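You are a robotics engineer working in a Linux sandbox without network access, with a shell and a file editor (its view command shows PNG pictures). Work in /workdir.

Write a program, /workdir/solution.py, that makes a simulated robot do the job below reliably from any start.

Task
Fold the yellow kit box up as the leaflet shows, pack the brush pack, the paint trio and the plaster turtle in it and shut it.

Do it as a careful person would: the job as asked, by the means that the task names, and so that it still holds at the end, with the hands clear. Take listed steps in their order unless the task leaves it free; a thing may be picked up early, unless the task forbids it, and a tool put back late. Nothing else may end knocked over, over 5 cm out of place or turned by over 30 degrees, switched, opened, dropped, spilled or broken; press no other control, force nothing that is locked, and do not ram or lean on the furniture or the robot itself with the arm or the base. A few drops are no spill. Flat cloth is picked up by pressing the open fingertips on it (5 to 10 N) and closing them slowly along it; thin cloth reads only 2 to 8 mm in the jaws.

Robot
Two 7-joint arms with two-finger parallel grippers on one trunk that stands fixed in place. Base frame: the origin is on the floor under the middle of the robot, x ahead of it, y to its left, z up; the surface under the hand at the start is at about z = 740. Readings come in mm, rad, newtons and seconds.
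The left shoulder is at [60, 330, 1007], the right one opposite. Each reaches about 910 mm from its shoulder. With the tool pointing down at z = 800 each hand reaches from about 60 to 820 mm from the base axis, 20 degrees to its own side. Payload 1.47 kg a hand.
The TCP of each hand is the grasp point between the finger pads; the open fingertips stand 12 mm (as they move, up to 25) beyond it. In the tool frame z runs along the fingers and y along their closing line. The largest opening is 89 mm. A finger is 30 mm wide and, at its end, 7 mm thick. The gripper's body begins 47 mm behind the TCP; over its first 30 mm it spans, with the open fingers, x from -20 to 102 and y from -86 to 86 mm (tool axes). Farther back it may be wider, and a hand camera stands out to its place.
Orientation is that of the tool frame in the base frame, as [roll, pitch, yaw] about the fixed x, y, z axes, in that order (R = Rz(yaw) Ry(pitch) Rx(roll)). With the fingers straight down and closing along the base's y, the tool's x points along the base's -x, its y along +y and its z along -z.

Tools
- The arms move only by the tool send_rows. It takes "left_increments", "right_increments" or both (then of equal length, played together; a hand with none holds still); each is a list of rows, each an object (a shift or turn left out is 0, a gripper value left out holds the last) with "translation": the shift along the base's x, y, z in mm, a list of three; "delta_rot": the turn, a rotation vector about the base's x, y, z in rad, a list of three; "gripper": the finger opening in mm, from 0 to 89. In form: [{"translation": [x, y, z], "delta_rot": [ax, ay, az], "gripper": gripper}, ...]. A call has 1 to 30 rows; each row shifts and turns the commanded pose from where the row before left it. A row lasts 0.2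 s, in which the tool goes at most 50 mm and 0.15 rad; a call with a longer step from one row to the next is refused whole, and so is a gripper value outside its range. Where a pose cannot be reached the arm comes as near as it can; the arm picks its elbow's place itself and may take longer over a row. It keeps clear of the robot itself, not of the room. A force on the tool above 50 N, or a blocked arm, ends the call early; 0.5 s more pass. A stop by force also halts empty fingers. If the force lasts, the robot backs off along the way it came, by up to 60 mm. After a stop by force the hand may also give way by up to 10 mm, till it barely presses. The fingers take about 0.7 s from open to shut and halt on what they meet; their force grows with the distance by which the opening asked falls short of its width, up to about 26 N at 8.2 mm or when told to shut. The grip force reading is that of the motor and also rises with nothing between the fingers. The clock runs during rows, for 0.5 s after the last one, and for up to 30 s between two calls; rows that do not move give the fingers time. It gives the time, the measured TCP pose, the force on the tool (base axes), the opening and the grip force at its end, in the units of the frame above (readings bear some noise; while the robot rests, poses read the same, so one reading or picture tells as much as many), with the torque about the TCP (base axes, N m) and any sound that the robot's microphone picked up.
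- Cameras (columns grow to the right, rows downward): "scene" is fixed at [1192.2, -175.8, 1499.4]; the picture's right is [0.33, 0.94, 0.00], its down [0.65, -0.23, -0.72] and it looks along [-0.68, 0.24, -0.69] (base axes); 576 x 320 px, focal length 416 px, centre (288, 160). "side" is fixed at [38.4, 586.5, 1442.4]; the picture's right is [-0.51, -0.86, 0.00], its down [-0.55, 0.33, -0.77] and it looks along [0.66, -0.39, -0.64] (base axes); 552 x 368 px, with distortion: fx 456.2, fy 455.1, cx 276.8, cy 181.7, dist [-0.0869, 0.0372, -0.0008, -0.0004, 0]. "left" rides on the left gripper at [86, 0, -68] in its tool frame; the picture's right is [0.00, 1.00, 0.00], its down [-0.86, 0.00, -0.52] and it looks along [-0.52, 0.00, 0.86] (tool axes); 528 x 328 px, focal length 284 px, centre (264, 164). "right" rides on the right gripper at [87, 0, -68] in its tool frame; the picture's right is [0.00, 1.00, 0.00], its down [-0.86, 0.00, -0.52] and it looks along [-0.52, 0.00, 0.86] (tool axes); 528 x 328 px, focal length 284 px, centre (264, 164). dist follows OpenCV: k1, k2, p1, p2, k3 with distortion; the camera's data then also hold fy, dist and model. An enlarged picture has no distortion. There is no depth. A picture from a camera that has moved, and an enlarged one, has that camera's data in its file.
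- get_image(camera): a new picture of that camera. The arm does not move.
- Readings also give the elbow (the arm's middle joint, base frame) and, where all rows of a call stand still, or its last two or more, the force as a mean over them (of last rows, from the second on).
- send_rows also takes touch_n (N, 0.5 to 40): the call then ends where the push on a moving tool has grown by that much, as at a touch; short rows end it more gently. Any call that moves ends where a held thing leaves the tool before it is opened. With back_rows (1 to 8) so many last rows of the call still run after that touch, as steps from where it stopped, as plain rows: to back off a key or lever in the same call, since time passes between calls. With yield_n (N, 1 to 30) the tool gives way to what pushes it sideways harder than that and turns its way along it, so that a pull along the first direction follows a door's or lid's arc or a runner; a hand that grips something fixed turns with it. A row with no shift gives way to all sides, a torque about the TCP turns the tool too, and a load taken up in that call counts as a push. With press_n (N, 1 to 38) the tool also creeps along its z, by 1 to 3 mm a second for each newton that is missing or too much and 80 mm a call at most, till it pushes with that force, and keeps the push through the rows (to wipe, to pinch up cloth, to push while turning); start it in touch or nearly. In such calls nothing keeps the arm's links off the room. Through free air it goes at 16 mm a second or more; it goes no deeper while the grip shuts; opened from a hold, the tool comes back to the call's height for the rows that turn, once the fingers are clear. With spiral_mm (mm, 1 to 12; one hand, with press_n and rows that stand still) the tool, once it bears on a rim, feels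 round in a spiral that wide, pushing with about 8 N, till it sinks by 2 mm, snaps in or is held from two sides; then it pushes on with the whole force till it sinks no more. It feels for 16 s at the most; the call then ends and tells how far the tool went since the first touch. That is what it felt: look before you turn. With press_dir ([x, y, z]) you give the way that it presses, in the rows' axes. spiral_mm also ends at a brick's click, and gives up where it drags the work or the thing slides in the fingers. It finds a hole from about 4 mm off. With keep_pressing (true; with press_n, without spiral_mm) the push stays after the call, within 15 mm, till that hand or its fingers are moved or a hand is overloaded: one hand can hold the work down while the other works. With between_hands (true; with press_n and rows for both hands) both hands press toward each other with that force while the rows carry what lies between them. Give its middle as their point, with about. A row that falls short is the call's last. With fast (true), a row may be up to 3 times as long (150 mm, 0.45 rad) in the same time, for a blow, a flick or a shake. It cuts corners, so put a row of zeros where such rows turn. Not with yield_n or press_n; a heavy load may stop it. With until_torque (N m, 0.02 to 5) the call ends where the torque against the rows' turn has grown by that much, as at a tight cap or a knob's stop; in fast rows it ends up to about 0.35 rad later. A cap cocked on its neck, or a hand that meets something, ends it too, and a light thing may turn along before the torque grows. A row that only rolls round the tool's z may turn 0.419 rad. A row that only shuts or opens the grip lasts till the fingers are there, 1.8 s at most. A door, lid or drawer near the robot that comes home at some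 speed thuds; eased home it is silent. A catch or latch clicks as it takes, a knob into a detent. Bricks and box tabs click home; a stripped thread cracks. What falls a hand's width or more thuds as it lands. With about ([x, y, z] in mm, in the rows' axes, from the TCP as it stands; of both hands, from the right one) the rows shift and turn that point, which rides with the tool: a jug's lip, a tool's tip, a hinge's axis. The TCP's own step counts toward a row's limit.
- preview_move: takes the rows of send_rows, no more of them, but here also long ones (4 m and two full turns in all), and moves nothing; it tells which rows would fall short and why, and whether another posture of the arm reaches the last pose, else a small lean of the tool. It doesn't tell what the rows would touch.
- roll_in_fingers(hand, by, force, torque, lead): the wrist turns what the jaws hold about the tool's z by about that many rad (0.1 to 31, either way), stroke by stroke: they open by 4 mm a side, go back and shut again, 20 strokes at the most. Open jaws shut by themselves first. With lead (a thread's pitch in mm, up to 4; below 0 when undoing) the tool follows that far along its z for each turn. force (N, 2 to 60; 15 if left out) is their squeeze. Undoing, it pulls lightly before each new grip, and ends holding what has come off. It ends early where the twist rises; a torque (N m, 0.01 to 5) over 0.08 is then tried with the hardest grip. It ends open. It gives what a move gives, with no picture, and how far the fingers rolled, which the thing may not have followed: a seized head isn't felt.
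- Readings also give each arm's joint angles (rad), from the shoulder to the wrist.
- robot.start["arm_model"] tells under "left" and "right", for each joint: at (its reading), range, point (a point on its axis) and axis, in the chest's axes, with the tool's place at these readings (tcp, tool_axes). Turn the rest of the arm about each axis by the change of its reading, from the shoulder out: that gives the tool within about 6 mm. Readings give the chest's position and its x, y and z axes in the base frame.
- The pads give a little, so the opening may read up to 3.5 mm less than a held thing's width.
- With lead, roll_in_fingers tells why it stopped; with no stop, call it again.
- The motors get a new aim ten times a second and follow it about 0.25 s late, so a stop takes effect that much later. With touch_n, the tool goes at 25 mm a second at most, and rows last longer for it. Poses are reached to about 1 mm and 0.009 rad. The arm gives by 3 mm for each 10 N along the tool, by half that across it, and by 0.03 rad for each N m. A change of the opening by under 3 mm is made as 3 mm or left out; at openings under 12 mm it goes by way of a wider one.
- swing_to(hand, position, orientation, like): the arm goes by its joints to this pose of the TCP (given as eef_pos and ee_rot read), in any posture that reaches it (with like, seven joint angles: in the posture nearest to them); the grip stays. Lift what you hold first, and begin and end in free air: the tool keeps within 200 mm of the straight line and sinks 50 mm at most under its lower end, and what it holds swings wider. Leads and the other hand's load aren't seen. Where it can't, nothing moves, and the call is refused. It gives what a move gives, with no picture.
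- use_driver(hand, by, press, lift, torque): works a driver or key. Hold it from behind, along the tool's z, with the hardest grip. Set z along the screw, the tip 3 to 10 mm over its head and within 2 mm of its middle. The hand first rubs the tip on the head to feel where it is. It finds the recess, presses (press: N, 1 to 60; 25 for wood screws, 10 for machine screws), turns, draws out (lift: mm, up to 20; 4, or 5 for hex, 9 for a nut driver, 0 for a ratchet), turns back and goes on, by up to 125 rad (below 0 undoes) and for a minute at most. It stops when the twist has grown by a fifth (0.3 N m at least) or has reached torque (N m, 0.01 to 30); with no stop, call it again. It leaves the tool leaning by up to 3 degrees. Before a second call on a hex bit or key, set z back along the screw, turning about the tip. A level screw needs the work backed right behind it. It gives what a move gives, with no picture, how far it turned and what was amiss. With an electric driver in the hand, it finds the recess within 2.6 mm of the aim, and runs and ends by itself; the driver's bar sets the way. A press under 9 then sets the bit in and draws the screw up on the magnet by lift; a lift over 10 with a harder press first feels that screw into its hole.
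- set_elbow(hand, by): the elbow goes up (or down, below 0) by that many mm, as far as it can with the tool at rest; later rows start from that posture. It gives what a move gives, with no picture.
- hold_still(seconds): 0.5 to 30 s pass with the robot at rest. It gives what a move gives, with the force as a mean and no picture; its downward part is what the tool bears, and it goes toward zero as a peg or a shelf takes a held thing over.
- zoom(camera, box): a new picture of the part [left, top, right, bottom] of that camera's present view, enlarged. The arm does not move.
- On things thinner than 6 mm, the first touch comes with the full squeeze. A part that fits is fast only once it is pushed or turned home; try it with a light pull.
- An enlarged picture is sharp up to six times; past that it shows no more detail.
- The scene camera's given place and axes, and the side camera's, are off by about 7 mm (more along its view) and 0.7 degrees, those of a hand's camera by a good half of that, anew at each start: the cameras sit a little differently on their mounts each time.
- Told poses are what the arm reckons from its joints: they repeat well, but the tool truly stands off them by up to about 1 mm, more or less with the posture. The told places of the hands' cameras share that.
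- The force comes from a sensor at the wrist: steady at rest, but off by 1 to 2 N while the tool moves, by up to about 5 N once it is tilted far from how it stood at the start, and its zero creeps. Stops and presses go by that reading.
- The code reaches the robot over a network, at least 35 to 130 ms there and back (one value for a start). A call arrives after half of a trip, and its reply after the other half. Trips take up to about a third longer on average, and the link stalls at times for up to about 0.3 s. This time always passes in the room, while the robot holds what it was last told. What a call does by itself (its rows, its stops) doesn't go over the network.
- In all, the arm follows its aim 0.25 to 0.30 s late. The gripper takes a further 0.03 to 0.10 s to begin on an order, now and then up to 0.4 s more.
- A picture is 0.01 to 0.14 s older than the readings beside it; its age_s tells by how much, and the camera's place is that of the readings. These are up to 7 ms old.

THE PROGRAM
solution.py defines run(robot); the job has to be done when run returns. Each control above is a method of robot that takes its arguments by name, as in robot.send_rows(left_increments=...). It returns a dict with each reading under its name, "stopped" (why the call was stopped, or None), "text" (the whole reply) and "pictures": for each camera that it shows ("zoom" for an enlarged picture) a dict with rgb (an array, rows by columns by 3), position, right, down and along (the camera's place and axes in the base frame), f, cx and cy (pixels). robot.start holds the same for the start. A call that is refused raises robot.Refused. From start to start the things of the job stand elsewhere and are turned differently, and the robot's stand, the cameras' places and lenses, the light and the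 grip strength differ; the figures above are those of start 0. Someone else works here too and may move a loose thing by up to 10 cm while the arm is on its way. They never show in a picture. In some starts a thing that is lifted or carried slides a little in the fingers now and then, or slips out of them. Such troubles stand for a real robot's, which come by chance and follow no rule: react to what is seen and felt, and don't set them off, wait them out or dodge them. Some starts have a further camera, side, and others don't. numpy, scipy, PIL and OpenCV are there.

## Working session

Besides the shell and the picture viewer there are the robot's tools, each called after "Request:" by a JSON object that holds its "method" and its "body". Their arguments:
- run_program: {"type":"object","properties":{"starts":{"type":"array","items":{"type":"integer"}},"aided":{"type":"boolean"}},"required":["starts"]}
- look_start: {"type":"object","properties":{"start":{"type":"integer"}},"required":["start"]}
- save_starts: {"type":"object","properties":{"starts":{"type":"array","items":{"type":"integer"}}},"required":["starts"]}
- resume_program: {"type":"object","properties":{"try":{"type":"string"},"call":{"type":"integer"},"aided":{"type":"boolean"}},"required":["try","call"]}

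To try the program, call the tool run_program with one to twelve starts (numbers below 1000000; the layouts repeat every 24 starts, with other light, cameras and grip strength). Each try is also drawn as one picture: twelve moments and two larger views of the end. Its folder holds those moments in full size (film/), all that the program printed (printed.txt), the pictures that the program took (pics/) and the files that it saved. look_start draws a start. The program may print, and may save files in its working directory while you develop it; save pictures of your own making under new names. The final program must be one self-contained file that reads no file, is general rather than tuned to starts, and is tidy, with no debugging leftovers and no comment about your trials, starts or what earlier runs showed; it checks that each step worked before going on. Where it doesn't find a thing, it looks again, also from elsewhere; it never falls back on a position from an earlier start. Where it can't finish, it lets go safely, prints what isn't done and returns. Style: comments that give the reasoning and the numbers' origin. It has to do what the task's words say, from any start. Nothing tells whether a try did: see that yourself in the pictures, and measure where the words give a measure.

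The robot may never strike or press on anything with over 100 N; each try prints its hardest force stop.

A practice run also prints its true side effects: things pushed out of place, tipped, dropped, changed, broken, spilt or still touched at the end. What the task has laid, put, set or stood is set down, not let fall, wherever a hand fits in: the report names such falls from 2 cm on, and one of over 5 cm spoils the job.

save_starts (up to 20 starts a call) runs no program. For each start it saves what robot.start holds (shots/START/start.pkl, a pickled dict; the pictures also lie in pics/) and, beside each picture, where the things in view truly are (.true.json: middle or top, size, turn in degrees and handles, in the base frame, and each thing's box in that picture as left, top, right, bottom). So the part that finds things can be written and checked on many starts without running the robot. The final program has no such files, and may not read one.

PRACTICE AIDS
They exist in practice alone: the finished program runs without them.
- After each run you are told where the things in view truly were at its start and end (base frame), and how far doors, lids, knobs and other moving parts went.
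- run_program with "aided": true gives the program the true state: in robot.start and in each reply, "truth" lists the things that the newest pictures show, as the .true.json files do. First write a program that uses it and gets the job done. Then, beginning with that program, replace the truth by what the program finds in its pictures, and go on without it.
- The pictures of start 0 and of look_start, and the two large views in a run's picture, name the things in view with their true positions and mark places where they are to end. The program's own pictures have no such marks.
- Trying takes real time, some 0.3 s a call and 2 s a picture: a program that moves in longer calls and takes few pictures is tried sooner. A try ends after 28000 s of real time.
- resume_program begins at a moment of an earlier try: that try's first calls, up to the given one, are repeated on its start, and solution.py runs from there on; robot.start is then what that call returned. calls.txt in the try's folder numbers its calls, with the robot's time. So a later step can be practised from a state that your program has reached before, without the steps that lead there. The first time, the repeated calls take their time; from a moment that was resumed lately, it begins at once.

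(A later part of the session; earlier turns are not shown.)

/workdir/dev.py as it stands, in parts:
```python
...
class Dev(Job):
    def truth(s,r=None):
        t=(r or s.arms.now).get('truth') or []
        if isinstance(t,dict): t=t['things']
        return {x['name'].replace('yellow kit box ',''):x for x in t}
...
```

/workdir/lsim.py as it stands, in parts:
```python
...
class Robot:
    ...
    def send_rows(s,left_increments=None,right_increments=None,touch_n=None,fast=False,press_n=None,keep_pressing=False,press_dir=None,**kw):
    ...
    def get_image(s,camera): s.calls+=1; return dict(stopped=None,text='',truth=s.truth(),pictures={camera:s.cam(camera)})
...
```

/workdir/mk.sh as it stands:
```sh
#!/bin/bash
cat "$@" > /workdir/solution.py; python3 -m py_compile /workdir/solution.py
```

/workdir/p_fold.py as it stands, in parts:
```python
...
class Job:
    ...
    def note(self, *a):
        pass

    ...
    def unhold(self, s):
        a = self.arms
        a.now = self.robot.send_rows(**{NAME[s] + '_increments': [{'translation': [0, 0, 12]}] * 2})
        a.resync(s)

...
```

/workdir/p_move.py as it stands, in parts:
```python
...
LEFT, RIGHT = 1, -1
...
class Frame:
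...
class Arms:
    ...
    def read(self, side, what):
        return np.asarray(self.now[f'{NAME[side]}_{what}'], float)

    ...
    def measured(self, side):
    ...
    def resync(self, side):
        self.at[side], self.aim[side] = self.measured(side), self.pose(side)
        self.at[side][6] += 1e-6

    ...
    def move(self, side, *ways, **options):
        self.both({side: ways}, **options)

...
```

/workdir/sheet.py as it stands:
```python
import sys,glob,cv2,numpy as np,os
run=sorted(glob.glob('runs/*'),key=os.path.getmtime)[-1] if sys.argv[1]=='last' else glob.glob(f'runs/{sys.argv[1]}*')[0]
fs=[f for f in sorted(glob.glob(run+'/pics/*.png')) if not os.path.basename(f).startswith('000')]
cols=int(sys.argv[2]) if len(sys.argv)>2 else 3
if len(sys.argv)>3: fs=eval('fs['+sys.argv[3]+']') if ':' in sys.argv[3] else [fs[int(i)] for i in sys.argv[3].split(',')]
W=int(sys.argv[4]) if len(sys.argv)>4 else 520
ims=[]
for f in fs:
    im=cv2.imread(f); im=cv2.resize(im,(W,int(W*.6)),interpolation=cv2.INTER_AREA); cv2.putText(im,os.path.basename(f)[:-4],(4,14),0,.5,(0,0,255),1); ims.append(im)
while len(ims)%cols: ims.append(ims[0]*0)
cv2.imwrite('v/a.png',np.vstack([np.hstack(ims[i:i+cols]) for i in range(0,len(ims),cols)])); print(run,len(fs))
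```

Request:
{"method": "resume_program", "body": {"try": "035_start17", "call": 115, "aided": true}}

```text
start 17: the program ran to its end; ended at 251 s after 21 calls; force stops 0; side effects: kit box is still touched; picture: runs/040_start17/film.png
truly, at the start (base frame, mm): yellow kit box middle [646.0, -32.0, 741.0], turned 113.0 degrees; brush pack middle [734.0, -356.0, 748.0], turned -97.0 degrees; yellow kit box inside top [643.0, -33.0, 742.0], turned 113.0 degrees; paint trio middle [621.0, -321.0, 749.0], turned 135.0 degrees; plaster turtle middle [585.0, 272.0, 749.0], turned 16.0 degrees; yellow kit box right inner wall middle [577.0, 133.0, 741.0], turned to 0.0 degrees (shut 90.0, open 0.0); yellow kit box left lid wing middle [539.0, -189.0, 741.0], turned to 0.0 degrees (shut 90.0, open 0.0); yellow kit box tuck flap middle [430.0, -123.0, 741.0], turned to -0.0 degrees (shut 90.0, open 0.0); yellow kit box right back ear middle [531.0, 40.0, 741.0], turned to 0.0 degrees (shut 90.0, open 0.0); yellow kit box right lid wing middle [459.0, 1.0, 741.0], turned to 0.0 degrees (shut 90.0, open 0.0); yellow kit box right wall top middle [588.0, 106.0, 741.0], turned to 0.0 degrees (shut 90.0, open 0.0); yellow kit box lid middle [500.0, -94.0, 741.0], turned to -0.0 degrees (shut 90.0, open 0.0); yellow kit box right outer wall middle [600.0, 78.0, 741.0], turned to -0.0 degrees (shut 90.0, open 0.0); yellow kit box left back ear middle [618.0, -164.0, 741.0], turned to 0.0 degrees (shut 90.0, open 0.0); yellow kit box back wall middle [573.0, -63.0, 741.0], turned to -0.0 degrees (shut 90.0, open 0.0); yellow kit box right front ear middle [675.0, 101.0, 741.0], turned to -0.0 degrees (shut 90.0, open 0.0)
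truly, at the end (base frame, mm): yellow kit box middle [498.0, 8.0, 741.0], turned 88.0 degrees; brush pack middle [734.0, -356.0, 748.0], turned -97.0 degrees; yellow kit box inside top [494.0, 8.0, 742.0], turned 88.0 degrees; paint trio middle [621.0, -321.0, 749.0], turned 135.0 degrees; plaster turtle middle [585.0, 272.0, 749.0], turned 16.0 degrees; yellow kit box left back ear middle [462.0, -80.0, 770.0], turned to 88.9 degrees (shut 90.0, open 0.0); yellow kit box right inner wall middle [502.0, 109.0, 797.0], turned to 76.8 degrees (shut 90.0, open 0.0); yellow kit box left outer wall middle [494.0, -111.0, 741.0], turned to 0.1 degrees (shut 90.0, open 0.0); yellow kit box right lid wing middle [438.0, 114.0, 849.0], turned to 0.7 degrees (shut 90.0, open 0.0); yellow kit box right wall top middle [503.0, 135.0, 786.0], turned to 35.8 degrees (shut 90.0, open 0.0); yellow kit box back wall middle [443.0, 10.0, 769.0], turned to 82.8 degrees (shut 90.0, open 0.0); yellow kit box left front ear middle [572.0, -106.0, 744.0], turned to -0.3 degrees (shut 90.0, open 0.0); yellow kit box front wall middle [578.0, 5.0, 744.0], turned to 6.0 degrees (shut 90.0, open 0.0); yellow kit box left wall top middle [493.0, -141.0, 741.0], turned to 0.1 degrees (shut 90.0, open 0.0); yellow kit box right back ear middle [469.0, 99.0, 770.0], turned to 86.0 degrees (shut 90.0, open 0.0); yellow kit box right outer wall middle [502.0, 117.0, 763.0], turned to 50.0 degrees (shut 90.0, open 0.0)
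truly, parts that move: yellow kit box right inner wall turns from 90 (shut) to 0 (open) degrees: 0 at the start, 0 to 128.4 on the way, 76.8 at the end; yellow kit box left lid wing turns from 90 (shut) to 0 (open) degrees: 0 at the start, 0 to 0 on the way, 0 at the end; yellow kit box tuck flap turns from 90 (shut) to 0 (open) degrees: -0 at the start, -0 to -0 on the way, -0 at the end; yellow kit box right back ear turns from 90 (shut) to 0 (open) degrees: 0 at the start, 0 to 86 on the way, 86 at the end; yellow kit box right lid wing turns from 90 (shut) to 0 (open) degrees: 0 at the start, 0 to 0.7 on the way, 0.7 at the end; yellow kit box right wall top turns from 90 (shut) to 0 (open) degrees: 0 at the start, 0 to 74.1 on the way, 35.8 at the end; yellow kit box lid turns from 90 (shut) to 0 (open) degrees: -0 at the start, -0 to 1 on the way, 1 at the end; yellow kit box right outer wall turns from 90 (shut) to 0 (open) degrees: -0 at the start, -0 to 90.5 on the way, 50 at the end
234 open 23.684334588218007 [-0.4 -0.7 -0.2] [-0.  0. -0.] 14.0 0.3 [] | LBe=89 F=6 B=81 RO=90 RT=41 RI=126 box=497,8,0,-2,0
236 tilted 34.01892065051982 [ 0.3 -0.8  1.1] [-0.1 -0.   0. ] 14.0 0.2 [] | LBe=89 F=6 B=81 RO=90 RT=39 RI=128 box=497,8,0,-2,0
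237 8 33.79007411934799 [-0.3 -1.3 -0.5] [-0.1 -0.1  0. ] 10.4 0.8 [] | LBe=89 F=6 B=81 RO=90 RT=44 RI=128 box=497,8,0,-2,0
238 22 23.777283604069908 [-2.3  0.3  5.3] [-0.1 -0.3  0.1] 10.4 0.1 [] | LBe=89 F=6 B=81 RO=90 RT=48 RI=127 box=497,8,0,-2,0
238 20 23.3336592252723 [-3.8  1.   8.6] [-0.1 -0.5  0.1] 10.4 0.2 [] | LBe=89 F=6 B=81 RO=90 RT=49 RI=126 box=497,8,0,-2,0
239 18 22.415231909153363 [-4.2  1.  10.9] [-0.1 -0.7  0.1] 10.4 0.1 [] | LBe=89 F=6 B=81 RO=90 RT=51 RI=123 box=497,8,0,-2,0
240 16 21.53677452273837 [-6.1  1.7 14.5] [-0.  -0.8  0.1] 10.4 0.0 [] | LBe=89 F=6 B=81 RO=90 RT=58 RI=117 box=498,8,0,-2,0
241 14 20.89779486544785 [-8.1  2.7 17.7] [-0.  -1.   0.1] 10.4 0.7 [] | LBe=89 F=6 B=82 RO=90 RT=62 RI=113 box=498,8,0,-2,0
241 12 20.304687398718443 [-8.5  2.9 20.8] [ 0.  -1.1  0. ] 10.8 0.9 [] | LBe=89 F=6 B=82 RO=90 RT=65 RI=110 box=498,8,0,-2,0
242 10 19.696962938818046 [-9.8  3.5 23.8] [ 0.  -1.2  0. ] 10.8 1.5 [] | LBe=89 F=6 B=82 RO=90 RT=68 RI=107 box=498,8,0,-2,0
243 8 18.95109355138925 [-11.3   3.9  26.3] [ 0.1 -1.4 -0. ] 10.8 1.8 [] | LBe=89 F=6 B=82 RO=90 RT=72 RI=102 box=498,8,0,-2,0
244 6 18.30655246562617 [-13.    4.5  30.7] [ 0.1 -1.7 -0. ] 10.8 1.4 [] | LBe=89 F=6 B=82 RO=90 RT=74 RI=101 box=498,8,0,-2,0
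245 4 17.6313751739375 [-14.9   5.4  33.6] [ 0.1 -1.8  0. ] 10.8 2.6 [] | LBe=89 F=6 B=83 RO=90 RT=74 RI=101 box=498,8,0,-2,0
245 2 17.241828151646587 [-16.1   5.7  36.2] [ 0.1 -2.   0. ] 11.2 2.3 [] | LBe=89 F=6 B=83 RO=90 RT=74 RI=101 box=498,8,0,-2,0
246 0 17.053010421354315 [-15.7   6.7  39.9] [ 0.1 -2.1  0. ] 11.2 2.8 [] | LBe=89 F=6 B=83 RO=90 RT=74 RI=101 box=498,8,0,-2,0
247 -2 16.450315744307886 [-19.3   8.3  45.2] [ 0.1 -2.4  0. ] 11.2 2.6 [] | LBe=89 F=6 B=83 RO=90 RT=74 RI=101 box=498,8,0,-2,0
   shot LBe=89 F=6 B=83 RO=90 RT=74 RI=101 box=498,8,0,-2,0
248 up 23.917185007996977 [-0.1 -0.8  0.4] [ 0.  -0.1 -0. ] 10.4 0.6 [] | LBe=89 F=6 B=83 RO=90 RT=60 RI=116 box=498,8,0,-2,0
249 open 23.897577217496405 [-1.   0.   2.4] [-0.  -0.1 -0. ] 30.4 0.1 [] | LBe=89 F=6 B=83 RO=89 RT=57 RI=107 box=498,8,0,-2,0
251 away 100.1280075926395 [ 0.  -0.4  0. ] [ 0.1  0.  -0. ] 30.4 0.0 [] | LBe=89 F=6 B=83 RO=50 RT=36 RI=77 box=498,8,0,-2,0
```

```bash
cd /workdir && cat > e14.py <<'E'
def main(j,a):
    s=LEFT; j.box=b=Frame(497,8,-2)
    a.at[s][3]=0; a.at[s][6]=6; a.at[s][7]=-1; a.resync(s)
    def way(X,Z,tilt,g): return b.way(s,X,91.8,Z,0,(tilt,0),g,-1)
    def N(n):
        j.note(n,round(a.measured(s)[2]-740,1),a.read(s,'wrist_force'),a.read(s,'wrist_torque'),a.read(s,'grip_width'),a.read(s,'grip_force'),[l for l in a.now['text'].split('\n') if 'click' in l or 'sound' in l])
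    a.move(s,way(8,24,7,14),way(8,24,7,14),way(8,24,7,14))
    a.move(s,way(-26,30,37,14)); N('tilted')
    for Z in range(20,-12,-3):
        a.move(s,way(-26,Z,37,14)); N(Z)
        if a.read(s,'wrist_force')[2]>24: break
    for g in (11,8,5,0):
        a.move(s,*[way(-26,Z,37,g)]*4); N(f'g{g}')
    for k in (3,6):
        a.move(s,*[way(-26,Z-k,37,0)]); N(f'k{k}')
    a.move(s,*[way(-26,Z,37,g) for g in (12,12,12)]); N('open')
    a.move(s,way(-26,28,37,12)); N('up')
    a.move(s,*[b.way(s,-26,88,28,0,(37,0),30)]*3); N('open')
    a.move(s,b.way(s,0,88,100,0,(20,0),30)); N('away')
E
./mk.sh p_move.py p_fold.py dev.py e14.py
```

```text
(no output)
```

Request:
{"method": "resume_program", "body": {"try": "035_start17", "call": 115, "aided": true}}

```text
start 17: the program ran to its end; ended at 253 s after 18 calls; force stops 0; side effects: kit box is still touched; picture: runs/041_start17/film.png
truly, at the start (base frame, mm): yellow kit box middle [646.0, -32.0, 741.0], turned 113.0 degrees; brush pack middle [734.0, -356.0, 748.0], turned -97.0 degrees; yellow kit box inside top [643.0, -33.0, 742.0], turned 113.0 degrees; paint trio middle [621.0, -321.0, 749.0], turned 135.0 degrees; plaster turtle middle [585.0, 272.0, 749.0], turned 16.0 degrees; yellow kit box right inner wall middle [577.0, 133.0, 741.0], turned to 0.0 degrees (shut 90.0, open 0.0); yellow kit box left lid wing middle [539.0, -189.0, 741.0], turned to 0.0 degrees (shut 90.0, open 0.0); yellow kit box tuck flap middle [430.0, -123.0, 741.0], turned to -0.0 degrees (shut 90.0, open 0.0); yellow kit box right back ear middle [531.0, 40.0, 741.0], turned to 0.0 degrees (shut 90.0, open 0.0); yellow kit box right lid wing middle [459.0, 1.0, 741.0], turned to 0.0 degrees (shut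 90.0, open 0.0); yellow kit box right wall top middle [588.0, 106.0, 741.0], turned to 0.0 degrees (shut 90.0, open 0.0); yellow kit box lid middle [500.0, -94.0, 741.0], turned to -0.0 degrees (shut 90.0, open 0.0); yellow kit box right outer wall middle [600.0, 78.0, 741.0], turned to -0.0 degrees (shut 90.0, open 0.0); yellow kit box left back ear middle [618.0, -164.0, 741.0], turned to 0.0 degrees (shut 90.0, open 0.0); yellow kit box back wall middle [573.0, -63.0, 741.0], turned to -0.0 degrees (shut 90.0, open 0.0); yellow kit box right front ear middle [675.0, 101.0, 741.0], turned to -0.0 degrees (shut 90.0, open 0.0)
truly, at the end (base frame, mm): yellow kit box middle [498.0, 8.0, 741.0], turned 88.0 degrees; brush pack middle [734.0, -356.0, 748.0], turned -97.0 degrees; yellow kit box inside top [494.0, 8.0, 742.0], turned 88.0 degrees; paint trio middle [621.0, -321.0, 749.0], turned 135.0 degrees; plaster turtle middle [585.0, 272.0, 749.0], turned 16.0 degrees; yellow kit box left back ear middle [463.0, -79.0, 770.0], turned to 88.9 degrees (shut 90.0, open 0.0); yellow kit box right inner wall middle [502.0, 109.0, 797.0], turned to 73.6 degrees (shut 90.0, open 0.0); yellow kit box left outer wall middle [494.0, -111.0, 741.0], turned to 0.1 degrees (shut 90.0, open 0.0); yellow kit box right lid wing middle [439.0, 114.0, 849.0], turned to 0.7 degrees (shut 90.0, open 0.0); yellow kit box right wall top middle [503.0, 135.0, 786.0], turned to 39.1 degrees (shut 90.0, open 0.0); yellow kit box back wall middle [443.0, 10.0, 769.0], turned to 83.1 degrees (shut 90.0, open 0.0); yellow kit box left front ear middle [573.0, -106.0, 744.0], turned to -0.3 degrees (shut 90.0, open 0.0); yellow kit box front wall middle [578.0, 5.0, 744.0], turned to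 6.0 degrees (shut 90.0, open 0.0); yellow kit box left wall top middle [493.0, -141.0, 741.0], turned to 0.1 degrees (shut 90.0, open 0.0); yellow kit box right back ear middle [469.0, 99.0, 770.0], turned to 85.8 degrees (shut 90.0, open 0.0); yellow kit box right outer wall middle [503.0, 117.0, 763.0], turned to 50.0 degrees (shut 90.0, open 0.0)
truly, parts that move: yellow kit box right inner wall turns from 90 (shut) to 0 (open) degrees: 0 at the start, 0 to 128 on the way, 73.6 at the end; yellow kit box left lid wing turns from 90 (shut) to 0 (open) degrees: 0 at the start, 0 to 0 on the way, 0 at the end; yellow kit box tuck flap turns from 90 (shut) to 0 (open) degrees: -0 at the start, -0 to -0 on the way, -0 at the end; yellow kit box right back ear turns from 90 (shut) to 0 (open) degrees: 0 at the start, 0 to 85.8 on the way, 85.8 at the end; yellow kit box right lid wing turns from 90 (shut) to 0 (open) degrees: 0 at the start, 0 to 0.7 on the way, 0.7 at the end; yellow kit box right wall top turns from 90 (shut) to 0 (open) degrees: 0 at the start, 0 to 85.6 on the way, 39.1 at the end; yellow kit box lid turns from 90 (shut) to 0 (open) degrees: -0 at the start, -0 to 0.9 on the way, 0.9 at the end; yellow kit box right outer wall turns from 90 (shut) to 0 (open) degrees: -0 at the start, -0 to 90.7 on the way, 50 at the end
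235 tilted 30.5 [-0.2 -1.1 -0.2] [-0. -0.  0.] 14.0 0.2 [] | LBe=89 F=6 B=81 RO=90 RT=40 RI=128 box=497,8,0,-2,0
236 20 20.8 [-0.9 -0.3  2.8] [-0.  -0.2  0. ] 14.0 0.4 [] | LBe=89 F=6 B=81 RO=90 RT=44 RI=127 box=497,8,0,-2,0
237 17 19.7 [-3.2  1.   7.6] [-0.  -0.4  0.1] 14.0 0.0 [] | LBe=89 F=6 B=81 RO=90 RT=46 RI=125 box=497,8,0,-2,0
238 14 18.6 [-4.   1.2 11.7] [-0.  -0.6  0.1] 14.0 0.1 [] | LBe=89 F=6 B=81 RO=90 RT=50 RI=121 box=497,8,0,-2,0
238 11 17.8 [-7.1  2.  16.4] [-0.1 -1.   0.1] 14.0 0.5 [] | LBe=89 F=6 B=81 RO=91 RT=58 RI=113 box=497,8,0,-2,0
239 8 16.7 [-8.3  3.3 21. ] [ 0.  -1.1  0.1] 14.4 0.8 [] | LBe=89 F=6 B=81 RO=91 RT=63 RI=108 box=498,8,0,-2,0
240 5 15.9 [-10.8   4.3  25. ] [ 0.1 -1.3  0.1] 14.8 1.6 [] | LBe=89 F=6 B=82 RO=91 RT=71 RI=100 box=498,8,0,-2,0
242 g11 15.6 [-8.1  2.9 23.5] [ 0.1 -1.2 -0.2] 12.0 3.2 [] | LBe=89 F=6 B=82 RO=89 RT=76 RI=97 box=498,8,0,-2,0
243 g8 15.5 [-6.5  0.8 24.2] [ 0.1 -0.9 -0.4] 11.6 12.9 [] | LBe=89 F=6 B=82 RO=89 RT=76 RI=99 box=498,8,0,-2,0
245 g5 15.3 [-7.5  1.6 20.4] [ 0.2 -1.9 -0.3] 9.6 15.3 [] | LBe=89 F=6 B=82 RO=90 RT=73 RI=104 box=498,8,0,-2,0
247 g0 15.5 [-7.6 -3.5 25.5] [ 0.8 -1.5 -0.8] 6.4 27.8 [] | LBe=89 F=6 B=82 RO=90 RT=75 RI=105 box=498,8,0,-2,0
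247 k3 15.4 [-12.2   3.8  33.8] [-0.  -2.4  0.1] 6.4 28.2 [] | LBe=89 F=6 B=82 RO=90 RT=77 RI=103 box=498,8,0,-2,0
248 k6 14.8 [-6.2 -0.8 25.6] [ 0.2 -0.9  0. ] 6.4 27.5 [] | LBe=89 F=6 B=83 RO=90 RT=81 RI=100 box=498,8,0,-2,0
249 open 14.7 [-7.   5.5 22.6] [-0.2 -1.3  0.1] 12.4 0.0 [] | LBe=89 F=6 B=83 RO=90 RT=86 RI=94 box=498,8,0,-2,0
250 up 26.9 [ 0.  -0.6  0.5] [ 0. -0. -0.] 12.4 0.2 [] | LBe=89 F=6 B=83 RO=90 RT=62 RI=111 box=498,8,0,-2,0
251 open 28.1 [ 0.2 -0.5 -0.1] [ 0.  0. -0.] 29.6 0.4 [] | LBe=89 F=6 B=83 RO=89 RT=56 RI=107 box=498,8,0,-2,0
253 away 100.6 [-0.3 -0.1 -0.1] [ 0. -0. -0.] 29.6 0.1 [] | LBe=89 F=6 B=83 RO=50 RT=39 RI=74 box=498,8,0,-2,0
```

```bash
cd /workdir && tail -7 runs/041_start17/calls.txt; cat > e14.py <<'E'
def main(j,a):
    s=LEFT
    def N(n):
        t=j.truth()
        print(n,a.read(s,'eef_pos'),a.read(s,'wrist_force'),a.read(s,'wrist_torque'),a.read(s,'grip_width'),[t.get('right '+k,{}).get('now') for k in('outer wall','wall top','inner wall')],[k for k in a.now if not k.startswith(('left','right'))])
    def step(t,g=None,n=2):
        r={'translation':t}
        if g is not None: r['gripper']=g
        a.now=j.robot.send_rows(left_increments=[r]+[{}]*(n-1)); N((t,g))
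    j.robot.get_image(camera='left')
    step([0,0,0])
    for i in range(4): step([-.8,.3,-2.2])
    j.robot.get_image(camera='left')
    step([0,0,0],n=25)
    step([0,-3,0]); step([0,3,0]); step([0,3,0]);step([0,-3,0])
    print(j.truth()['right inner wall'])
    for i in range(6): step([.8,-.3,5])
    j.robot.get_image(camera='left')
E
./mk.sh p_move.py p_fold.py dev.py e14.py
```

```text
127 246.7 s send_rows
128 247.4 s send_rows
129 248.2 s send_rows
130 249.4 s send_rows
131 250.2 s send_rows
132 251.4 s send_rows
133 252.8 s send_rows
```

Request:
{"method": "resume_program", "body": {"try": "041_start17", "call": 130, "aided": true}}

```text
start 17: the program ran to its end; ended at 270 s after 19 calls; force stops 0; side effects: kit box is still touched; picture: runs/042_start17/film.png
truly, at the start (base frame, mm): yellow kit box middle [646.0, -32.0, 741.0], turned 113.0 degrees; brush pack middle [734.0, -356.0, 748.0], turned -97.0 degrees; yellow kit box inside top [643.0, -33.0, 742.0], turned 113.0 degrees; paint trio middle [621.0, -321.0, 749.0], turned 135.0 degrees; plaster turtle middle [585.0, 272.0, 749.0], turned 16.0 degrees; yellow kit box right inner wall middle [577.0, 133.0, 741.0], turned to 0.0 degrees (shut 90.0, open 0.0); yellow kit box left lid wing middle [539.0, -189.0, 741.0], turned to 0.0 degrees (shut 90.0, open 0.0); yellow kit box tuck flap middle [430.0, -123.0, 741.0], turned to -0.0 degrees (shut 90.0, open 0.0); yellow kit box right back ear middle [531.0, 40.0, 741.0], turned to 0.0 degrees (shut 90.0, open 0.0); yellow kit box right lid wing middle [459.0, 1.0, 741.0], turned to 0.0 degrees (shut 90.0, open 0.0); yellow kit box right wall top middle [588.0, 106.0, 741.0], turned to 0.0 degrees (shut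 90.0, open 0.0); yellow kit box lid middle [500.0, -94.0, 741.0], turned to -0.0 degrees (shut 90.0, open 0.0); yellow kit box right outer wall middle [600.0, 78.0, 741.0], turned to -0.0 degrees (shut 90.0, open 0.0); yellow kit box left back ear middle [618.0, -164.0, 741.0], turned to 0.0 degrees (shut 90.0, open 0.0); yellow kit box back wall middle [573.0, -63.0, 741.0], turned to -0.0 degrees (shut 90.0, open 0.0); yellow kit box right front ear middle [675.0, 101.0, 741.0], turned to -0.0 degrees (shut 90.0, open 0.0)
truly, at the end (base frame, mm): yellow kit box middle [499.0, 8.0, 741.0], turned 88.0 degrees; brush pack middle [734.0, -356.0, 748.0], turned -97.0 degrees; yellow kit box inside top [495.0, 8.0, 742.0], turned 88.0 degrees; paint trio middle [621.0, -321.0, 749.0], turned 135.0 degrees; plaster turtle middle [585.0, 272.0, 749.0], turned 16.0 degrees; yellow kit box right wall top middle [502.0, 97.0, 797.0], turned to 94.7 degrees (shut 90.0, open 0.0); yellow kit box right inner wall middle [502.0, 94.0, 769.0], turned to 85.5 degrees (shut 90.0, open 0.0); yellow kit box right outer wall middle [502.0, 99.0, 769.0], turned to 89.5 degrees (shut 90.0, open 0.0); yellow kit box right back ear middle [472.0, 98.0, 768.0], turned to 89.4 degrees (shut 90.0, open 0.0); yellow kit box left back ear middle [465.0, -80.0, 768.0], turned to 88.9 degrees (shut 90.0, open 0.0); yellow kit box left outer wall middle [494.0, -111.0, 741.0], turned to 0.0 degrees (shut 90.0, open 0.0); yellow kit box right lid wing middle [446.0, 113.0, 849.0], turned to 0.6 degrees (shut 90.0, open 0.0); yellow kit box back wall middle [445.0, 10.0, 769.0], turned to 87.1 degrees (shut 90.0, open 0.0); yellow kit box left front ear middle [572.0, -106.0, 744.0], turned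 to -0.3 degrees (shut 90.0, open 0.0); yellow kit box front wall middle [578.0, 5.0, 744.0], turned to 6.0 degrees (shut 90.0, open 0.0); yellow kit box left wall top middle [493.0, -141.0, 741.0], turned to 0.1 degrees (shut 90.0, open 0.0)
truly, parts that move: yellow kit box right inner wall turns from 90 (shut) to 0 (open) degrees: 0 at the start, 0 to 128 on the way, 85.5 at the end; yellow kit box left lid wing turns from 90 (shut) to 0 (open) degrees: 0 at the start, 0 to 0 on the way, 0 at the end; yellow kit box tuck flap turns from 90 (shut) to 0 (open) degrees: -0 at the start, -0 to -0 on the way, -0 at the end; yellow kit box right back ear turns from 90 (shut) to 0 (open) degrees: 0 at the start, 0 to 91.3 on the way, 89.4 at the end; yellow kit box right lid wing turns from 90 (shut) to 0 (open) degrees: 0 at the start, 0 to 0.7 on the way, 0.6 at the end; yellow kit box right wall top turns from 90 (shut) to 0 (open) degrees: 0 at the start, 0 to 94.8 on the way, 94.7 at the end; yellow kit box lid turns from 90 (shut) to 0 (open) degrees: -0 at the start, -0 to -0 on the way, -0 at the end; yellow kit box right outer wall turns from 90 (shut) to 0 (open) degrees: -0 at the start, -0 to 90.7 on the way, 89.5 at the end
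.4  94.1 774.2] [-5.8  4.  30.7] [-0.1 -1.6  0.2] 12.4 [90.7, 89.2, 90.2] ['stopped', 'text', 't', 'chest position', 'chest axes', 'truth', 'pictures']
([-0.8, 0.3, -2.2], None) [494.7  94.  773.7] [-7.   4.4 34.9] [-0.1 -1.9  0.2] 12.4 [90.7, 90.0, 89.4] ['stopped', 'text', 't', 'chest position', 'chest axes', 'truth', 'pictures']
([0, 0, 0], None) [495.   93.9 773.7] [-5.   3.4 33.7] [-0.1 -1.8  0.2] 12.4 [90.6, 93.2, 86.7] ['stopped', 'text', 't', 'chest position', 'chest axes', 'truth', 'pictures']
([0, -3, 0], None) [495.1  93.8 773.5] [-4.4  6.8 33.3] [-0.1 -1.7  0.2] 12.4 [90.5, 93.9, 86.2] ['stopped', 'text', 't', 'chest position', 'chest axes', 'truth', 'pictures']
([0, 3, 0], None) [495.1  93.7 773.6] [-3.6  3.9 32.6] [-0.1 -1.7  0.2] 12.4 [90.5, 93.9, 86.1] ['stopped', 'text', 't', 'chest position', 'chest axes', 'truth', 'pictures']
([0, 3, 0], None) [495.3  94.6 773.7] [-1.6 -0.2 32.3] [-0.  -1.6  0.1] 12.4 [89.8, 94.5, 86.0] ['stopped', 'text', 't', 'chest position', 'chest axes', 'truth', 'pictures']
([0, -3, 0], None) [495.5  93.8 773.7] [-3.3  2.8 32.5] [-0.1 -1.7  0.1] 12.4 [90.4, 94.8, 85.5] ['stopped', 'text', 't', 'chest position', 'chest axes', 'truth', 'pictures']
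{'name': 'yellow kit box right inner wall', 'centre': [503.0, 94.0, 769.0], 'handles': [[503.0, 94.0, 749.0]], 'moves': 'turns', 'axis': [1.0, -0.04, 0.0], 'pivot': [503.0, 93.0, 797.0], 'now': 85.5, 'shut_open': [90.0, 0.0]}
([0.8, -0.3, 5], None) [495.1  93.9 774.6] [-0.4  2.1 25.3] [-0.  -1.3  0.1] 12.4 [90.4, 94.8, 85.5] ['stopped', 'text', 't', 'chest position', 'chest axes', 'truth', 'pictures']
([0.8, -0.3, 5], None) [494.6  94.4 775.4] [ 2.3  0.2 16.9] [-0.  -0.8  0. ] 12.4 [90.3, 94.8, 85.5] ['stopped', 'text', 't', 'chest position', 'chest axes', 'truth', 'pictures']
([0.8, -0.3, 5], None) [494.1  95.  776.9] [ 5.6 -0.2  8.1] [ 0.  -0.3 -0. ] 12.4 [89.6, 94.8, 85.5] ['stopped', 'text', 't', 'chest position', 'chest axes', 'truth', 'pictures']
([0.8, -0.3, 5], None) [491.8  95.2 777.8] [3.1 0.2 3.4] [ 0.  -0.1  0. ] 12.4 [89.7, 94.8, 85.5] ['stopped', 'text', 't', 'chest position', 'chest axes', 'truth', 'pictures']
([0.8, -0.3, 5], None) [490.3  94.5 781.2] [-0.3  0.2  0. ] [-0. -0.  0.] 12.4 [89.5, 94.7, 85.5] ['stopped', 'text', 't', 'chest position', 'chest axes', 'truth', 'pictures']
([0.8, -0.3, 5], None) [490.6  93.9 786.1] [-0.4 -0.1  0.5] [ 0.  -0.1 -0. ] 12.4 [89.5, 94.7, 85.5] ['stopped', 'text', 't', 'chest position', 'chest axes', 'truth', 'pictures']
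```

```bash
cd /workdir && cut -c1-130 runs/042_start17/printed.txt | head -8; ls runs/042_start17/pics; grep -c 'click' runs/042_start17/printed.txt; grep -v "'stopped', 'text', 't', 'chest position'" runs/042_start17/printed.txt; python3 sheet.py last 3 -3: 528
```

```text
([0, 0, 0], None) [493.6  94.4 775.4] [-6.4  4.6 22.6] [-0.1 -1.3  0.2] 12.4 [90.7, 86.9, 92.3] ['stopped', 'text', 't', 'chest po
([-0.8, 0.3, -2.2], None) [493.8  94.2 775.2] [-6.   4.  24.6] [-0.1 -1.4  0.2] 12.4 [90.7, 87.0, 92.3] ['stopped', 'text', 't', '
([-0.8, 0.3, -2.2], None) [494.1  94.1 774.7] [-6.1  4.2 28.1] [-0.1 -1.5  0.2] 12.4 [90.7, 88.2, 91.2] ['stopped', 'text', 't', '
([-0.8, 0.3, -2.2], None) [494.4  94.1 774.2] [-5.8  4.  30.7] [-0.1 -1.6  0.2] 12.4 [90.7, 89.2, 90.2] ['stopped', 'text', 't', '
([-0.8, 0.3, -2.2], None) [494.7  94.  773.7] [-7.   4.4 34.9] [-0.1 -1.9  0.2] 12.4 [90.7, 90.0, 89.4] ['stopped', 'text', 't', '
([0, 0, 0], None) [495.   93.9 773.7] [-5.   3.4 33.7] [-0.1 -1.8  0.2] 12.4 [90.6, 93.2, 86.7] ['stopped', 'text', 't', 'chest po
([0, -3, 0], None) [495.1  93.8 773.5] [-4.4  6.8 33.3] [-0.1 -1.7  0.2] 12.4 [90.5, 93.9, 86.2] ['stopped', 'text', 't', 'chest p
([0, 3, 0], None) [495.1  93.7 773.6] [-3.6  3.9 32.6] [-0.1 -1.7  0.2] 12.4 [90.5, 93.9, 86.1] ['stopped', 'text', 't', 'chest po
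168_left.json
168_left.png
174_left.json
174_left.png
187_left.json
187_left.png
0
{'name': 'yellow kit box right inner wall', 'centre': [503.0, 94.0, 769.0], 'handles': [[503.0, 94.0, 749.0]], 'moves': 'turns', 'axis': [1.0, -0.04, 0.0], 'pivot': [503.0, 93.0, 797.0], 'now': 85.5, 'shut_open': [90.0, 0.0]}
runs/042_start17 3
```

View /workdir/v/a.png

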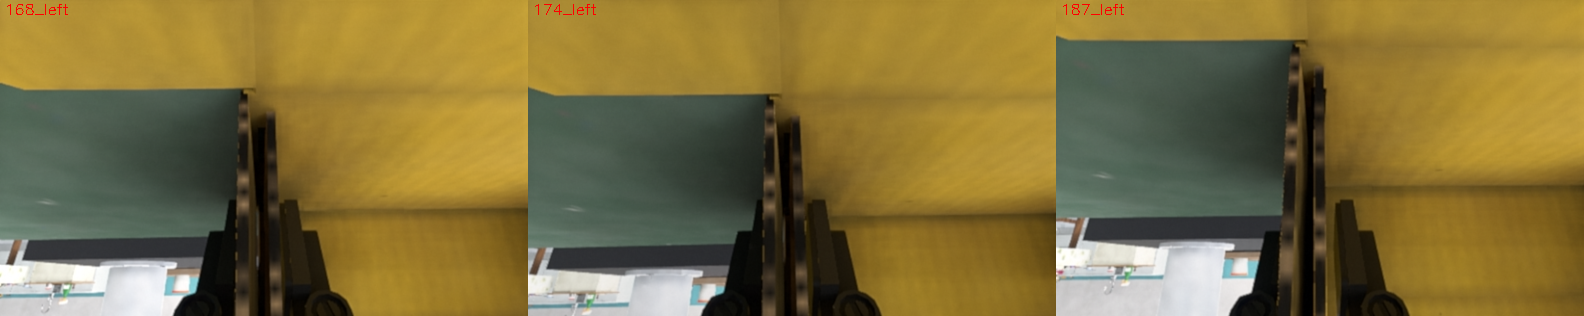

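```bash
cd /workdir && cat > e14.py <<'E'
def main(j,a):
    s=LEFT
    known=set(a.now)
    def N(n):
        t=j.truth()
        print(n,a.read(s,'wrist_force'),[t.get(k,{}).get('now') for k in('right outer wall','right wall top','right inner wall','back wall')],{k:a.now[k] for k in a.now if k not in known and 'mean' not in k and 'allow' not in k},len(a.now['text'].split('\n')))
    def step(t,g=None,n=2):
        r={'translation':t}
        if g is not None: r['gripper']=g
        a.now=j.robot.send_rows(left_increments=[r]+[{}]*(n-1)); N((t,g))
    for i in range(4): step([-.8,.3,-2.2])
    for i in range(5): step([0,0,0],n=3)
    step([4,-1.5,28]); step([0,0,0],40,4); step([10,0,40]); step([10,0,40]); step([0,0,0],n=25)
    j.unhold(RIGHT); N('unhold'); step([0,0,0],n=25)
E
./mk.sh p_move.py p_fold.py dev.py e14.py
```

```text
(no output)
```

Request:
{"method": "resume_program", "body": {"try": "041_start17", "call": 130, "aided": true}}

```text
start 17: the program ran to its end; ended at 276 s after 16 calls; force stops 0; side effects: none; picture: runs/043_start17/film.png
truly, at the start (base frame, mm): yellow kit box middle [646.0, -32.0, 741.0], turned 113.0 degrees; brush pack middle [734.0, -356.0, 748.0], turned -97.0 degrees; yellow kit box inside top [643.0, -33.0, 742.0], turned 113.0 degrees; paint trio middle [621.0, -321.0, 749.0], turned 135.0 degrees; plaster turtle middle [585.0, 272.0, 749.0], turned 16.0 degrees; yellow kit box right inner wall middle [577.0, 133.0, 741.0], turned to 0.0 degrees (shut 90.0, open 0.0); yellow kit box left lid wing middle [539.0, -189.0, 741.0], turned to 0.0 degrees (shut 90.0, open 0.0); yellow kit box tuck flap middle [430.0, -123.0, 741.0], turned to -0.0 degrees (shut 90.0, open 0.0); yellow kit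 box right back ear middle [531.0, 40.0, 741.0], turned to 0.0 degrees (shut 90.0, open 0.0); yellow kit box right lid wing middle [459.0, 1.0, 741.0], turned to 0.0 degrees (shut 90.0, open 0.0); yellow kit box right wall top middle [588.0, 106.0, 741.0], turned to 0.0 degrees (shut 90.0, open 0.0); yellow kit box lid middle [500.0, -94.0, 741.0], turned to -0.0 degrees (shut 90.0, open 0.0); yellow kit box right outer wall middle [600.0, 78.0, 741.0], turned to -0.0 degrees (shut 90.0, open 0.0); yellow kit box left back ear middle [618.0, -164.0, 741.0], turned to 0.0 degrees (shut 90.0, open 0.0); yellow kit box back wall middle [573.0, -63.0, 741.0], turned to -0.0 degrees (shut 90.0, open 0.0); yellow kit box right front ear middle [675.0, 101.0, 741.0], turned to -0.0 degrees (shut 90.0, open 0.0)
truly, at the end (base frame, mm): yellow kit box middle [495.0, 6.0, 741.0], turned 87.0 degrees; brush pack middle [734.0, -356.0, 748.0], turned -97.0 degrees; yellow kit box inside top [491.0, 6.0, 742.0], turned 87.0 degrees; paint trio middle [621.0, -321.0, 749.0], turned 135.0 degrees; plaster turtle middle [585.0, 272.0, 749.0], turned 16.0 degrees; yellow kit box left back ear middle [460.0, -82.0, 768.0], turned to 88.9 degrees (shut 90.0, open 0.0); yellow kit box right wall top middle [499.0, 94.0, 797.0], turned to 92.6 degrees (shut 90.0, open 0.0); yellow kit box left outer wall middle [489.0, -113.0, 741.0], turned to 0.0 degrees (shut 90.0, open 0.0); yellow kit box right lid wing middle [443.0, 112.0, 849.0], turned to 0.6 degrees (shut 90.0, open 0.0); yellow kit box back wall middle [441.0, 8.0, 769.0], turned to 87.4 degrees (shut 90.0, open 0.0); yellow kit box left front ear middle [568.0, -109.0, 744.0], turned to -0.3 degrees (shut 90.0, open 0.0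); yellow kit box right inner wall middle [499.0, 92.0, 769.0], turned to 86.8 degrees (shut 90.0, open 0.0); yellow kit box right outer wall middle [499.0, 97.0, 769.0], turned to 89.5 degrees (shut 90.0, open 0.0); yellow kit box left wall top middle [488.0, -143.0, 741.0], turned to 0.1 degrees (shut 90.0, open 0.0); yellow kit box front wall middle [574.0, 2.0, 744.0], turned to 6.0 degrees (shut 90.0, open 0.0); yellow kit box right back ear middle [468.0, 96.0, 768.0], turned to 89.4 degrees (shut 90.0, open 0.0)
truly, parts that move: yellow kit box right inner wall turns from 90 (shut) to 0 (open) degrees: 0 at the start, 0 to 93.7 on the way, 86.8 at the end; yellow kit box left lid wing turns from 90 (shut) to 0 (open) degrees: 0 at the start, 0 to 0 on the way, 0 at the end; yellow kit box tuck flap turns from 90 (shut) to 0 (open) degrees: -0 at the start, -0 to -0 on the way, -0 at the end; yellow kit box right back ear turns from 90 (shut) to 0 (open) degrees: 0 at the start, 0 to 91.3 on the way, 89.4 at the end; yellow kit box right lid wing turns from 90 (shut) to 0 (open) degrees: 0 at the start, 0 to 0.7 on the way, 0.6 at the end; yellow kit box right wall top turns from 90 (shut) to 0 (open) degrees: 0 at the start, 0 to 92.8 on the way, 92.6 at the end; yellow kit box lid turns from 90 (shut) to 0 (open) degrees: -0 at the start, -0 to -0 on the way, -0 at the end; yellow kit box right outer wall turns from 90 (shut) to 0 (open) degrees: -0 at the start, -0 to 90.7 on the way, 89.5 at the end
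([-0.8, 0.3, -2.2], None) [-5.9  4.1 25. ] [90.6, 87.0, 92.2, 83.3] {'heard': 'click, click'} 22
([-0.8, 0.3, -2.2], None) [-6.4  4.  28.1] [90.7, 87.2, 92.1, 83.6] {} 21
([-0.8, 0.3, -2.2], None) [-5.6  3.9 30.9] [90.7, 88.6, 90.8, 83.7] {} 21
([-0.8, 0.3, -2.2], None) [-7.   4.5 34.7] [90.7, 89.5, 89.9, 83.9] {} 21
([0, 0, 0], None) [-6.2  4.3 34.3] [90.7, 90.2, 89.2, 84.0] {} 23
([0, 0, 0], None) [-5.9  3.8 34.2] [90.7, 90.9, 88.6, 84.1] {} 23
([0, 0, 0], None) [-5.4  3.7 34. ] [90.7, 91.4, 88.1, 84.2] {} 23
([0, 0, 0], None) [-5.1  3.5 33.9] [90.6, 92.0, 87.6, 84.4] {} 23
([0, 0, 0], None) [-4.9  3.5 33.5] [90.6, 92.8, 87.0, 84.5] {} 23
([4, -1.5, 28], None) [ 0.1 -0.4  0.9] [89.5, 92.8, 86.9, 86.9] {} 21
([0, 0, 0], 40) [-0.2  0.   0.3] [89.5, 92.8, 86.9, 86.9] {} 23
([10, 0, 40], None) [ 0.3 -0.2 -0.1] [89.5, 92.8, 86.9, 86.9] {} 21
([10, 0, 40], None) [-0.2 -0.2  0.1] [89.5, 92.8, 86.9, 86.9] {} 21
([0, 0, 0], None) [-0.1 -0.2  0. ] [89.5, 92.7, 86.8, 87.0] {} 23
unhold [-0.2 -0.4  0. ] [89.5, 92.6, 86.8, 87.4] {} 20
([0, 0, 0], None) [-0.2 -0.4  0.1] [89.5, 92.6, 86.8, 87.4] {} 22
```

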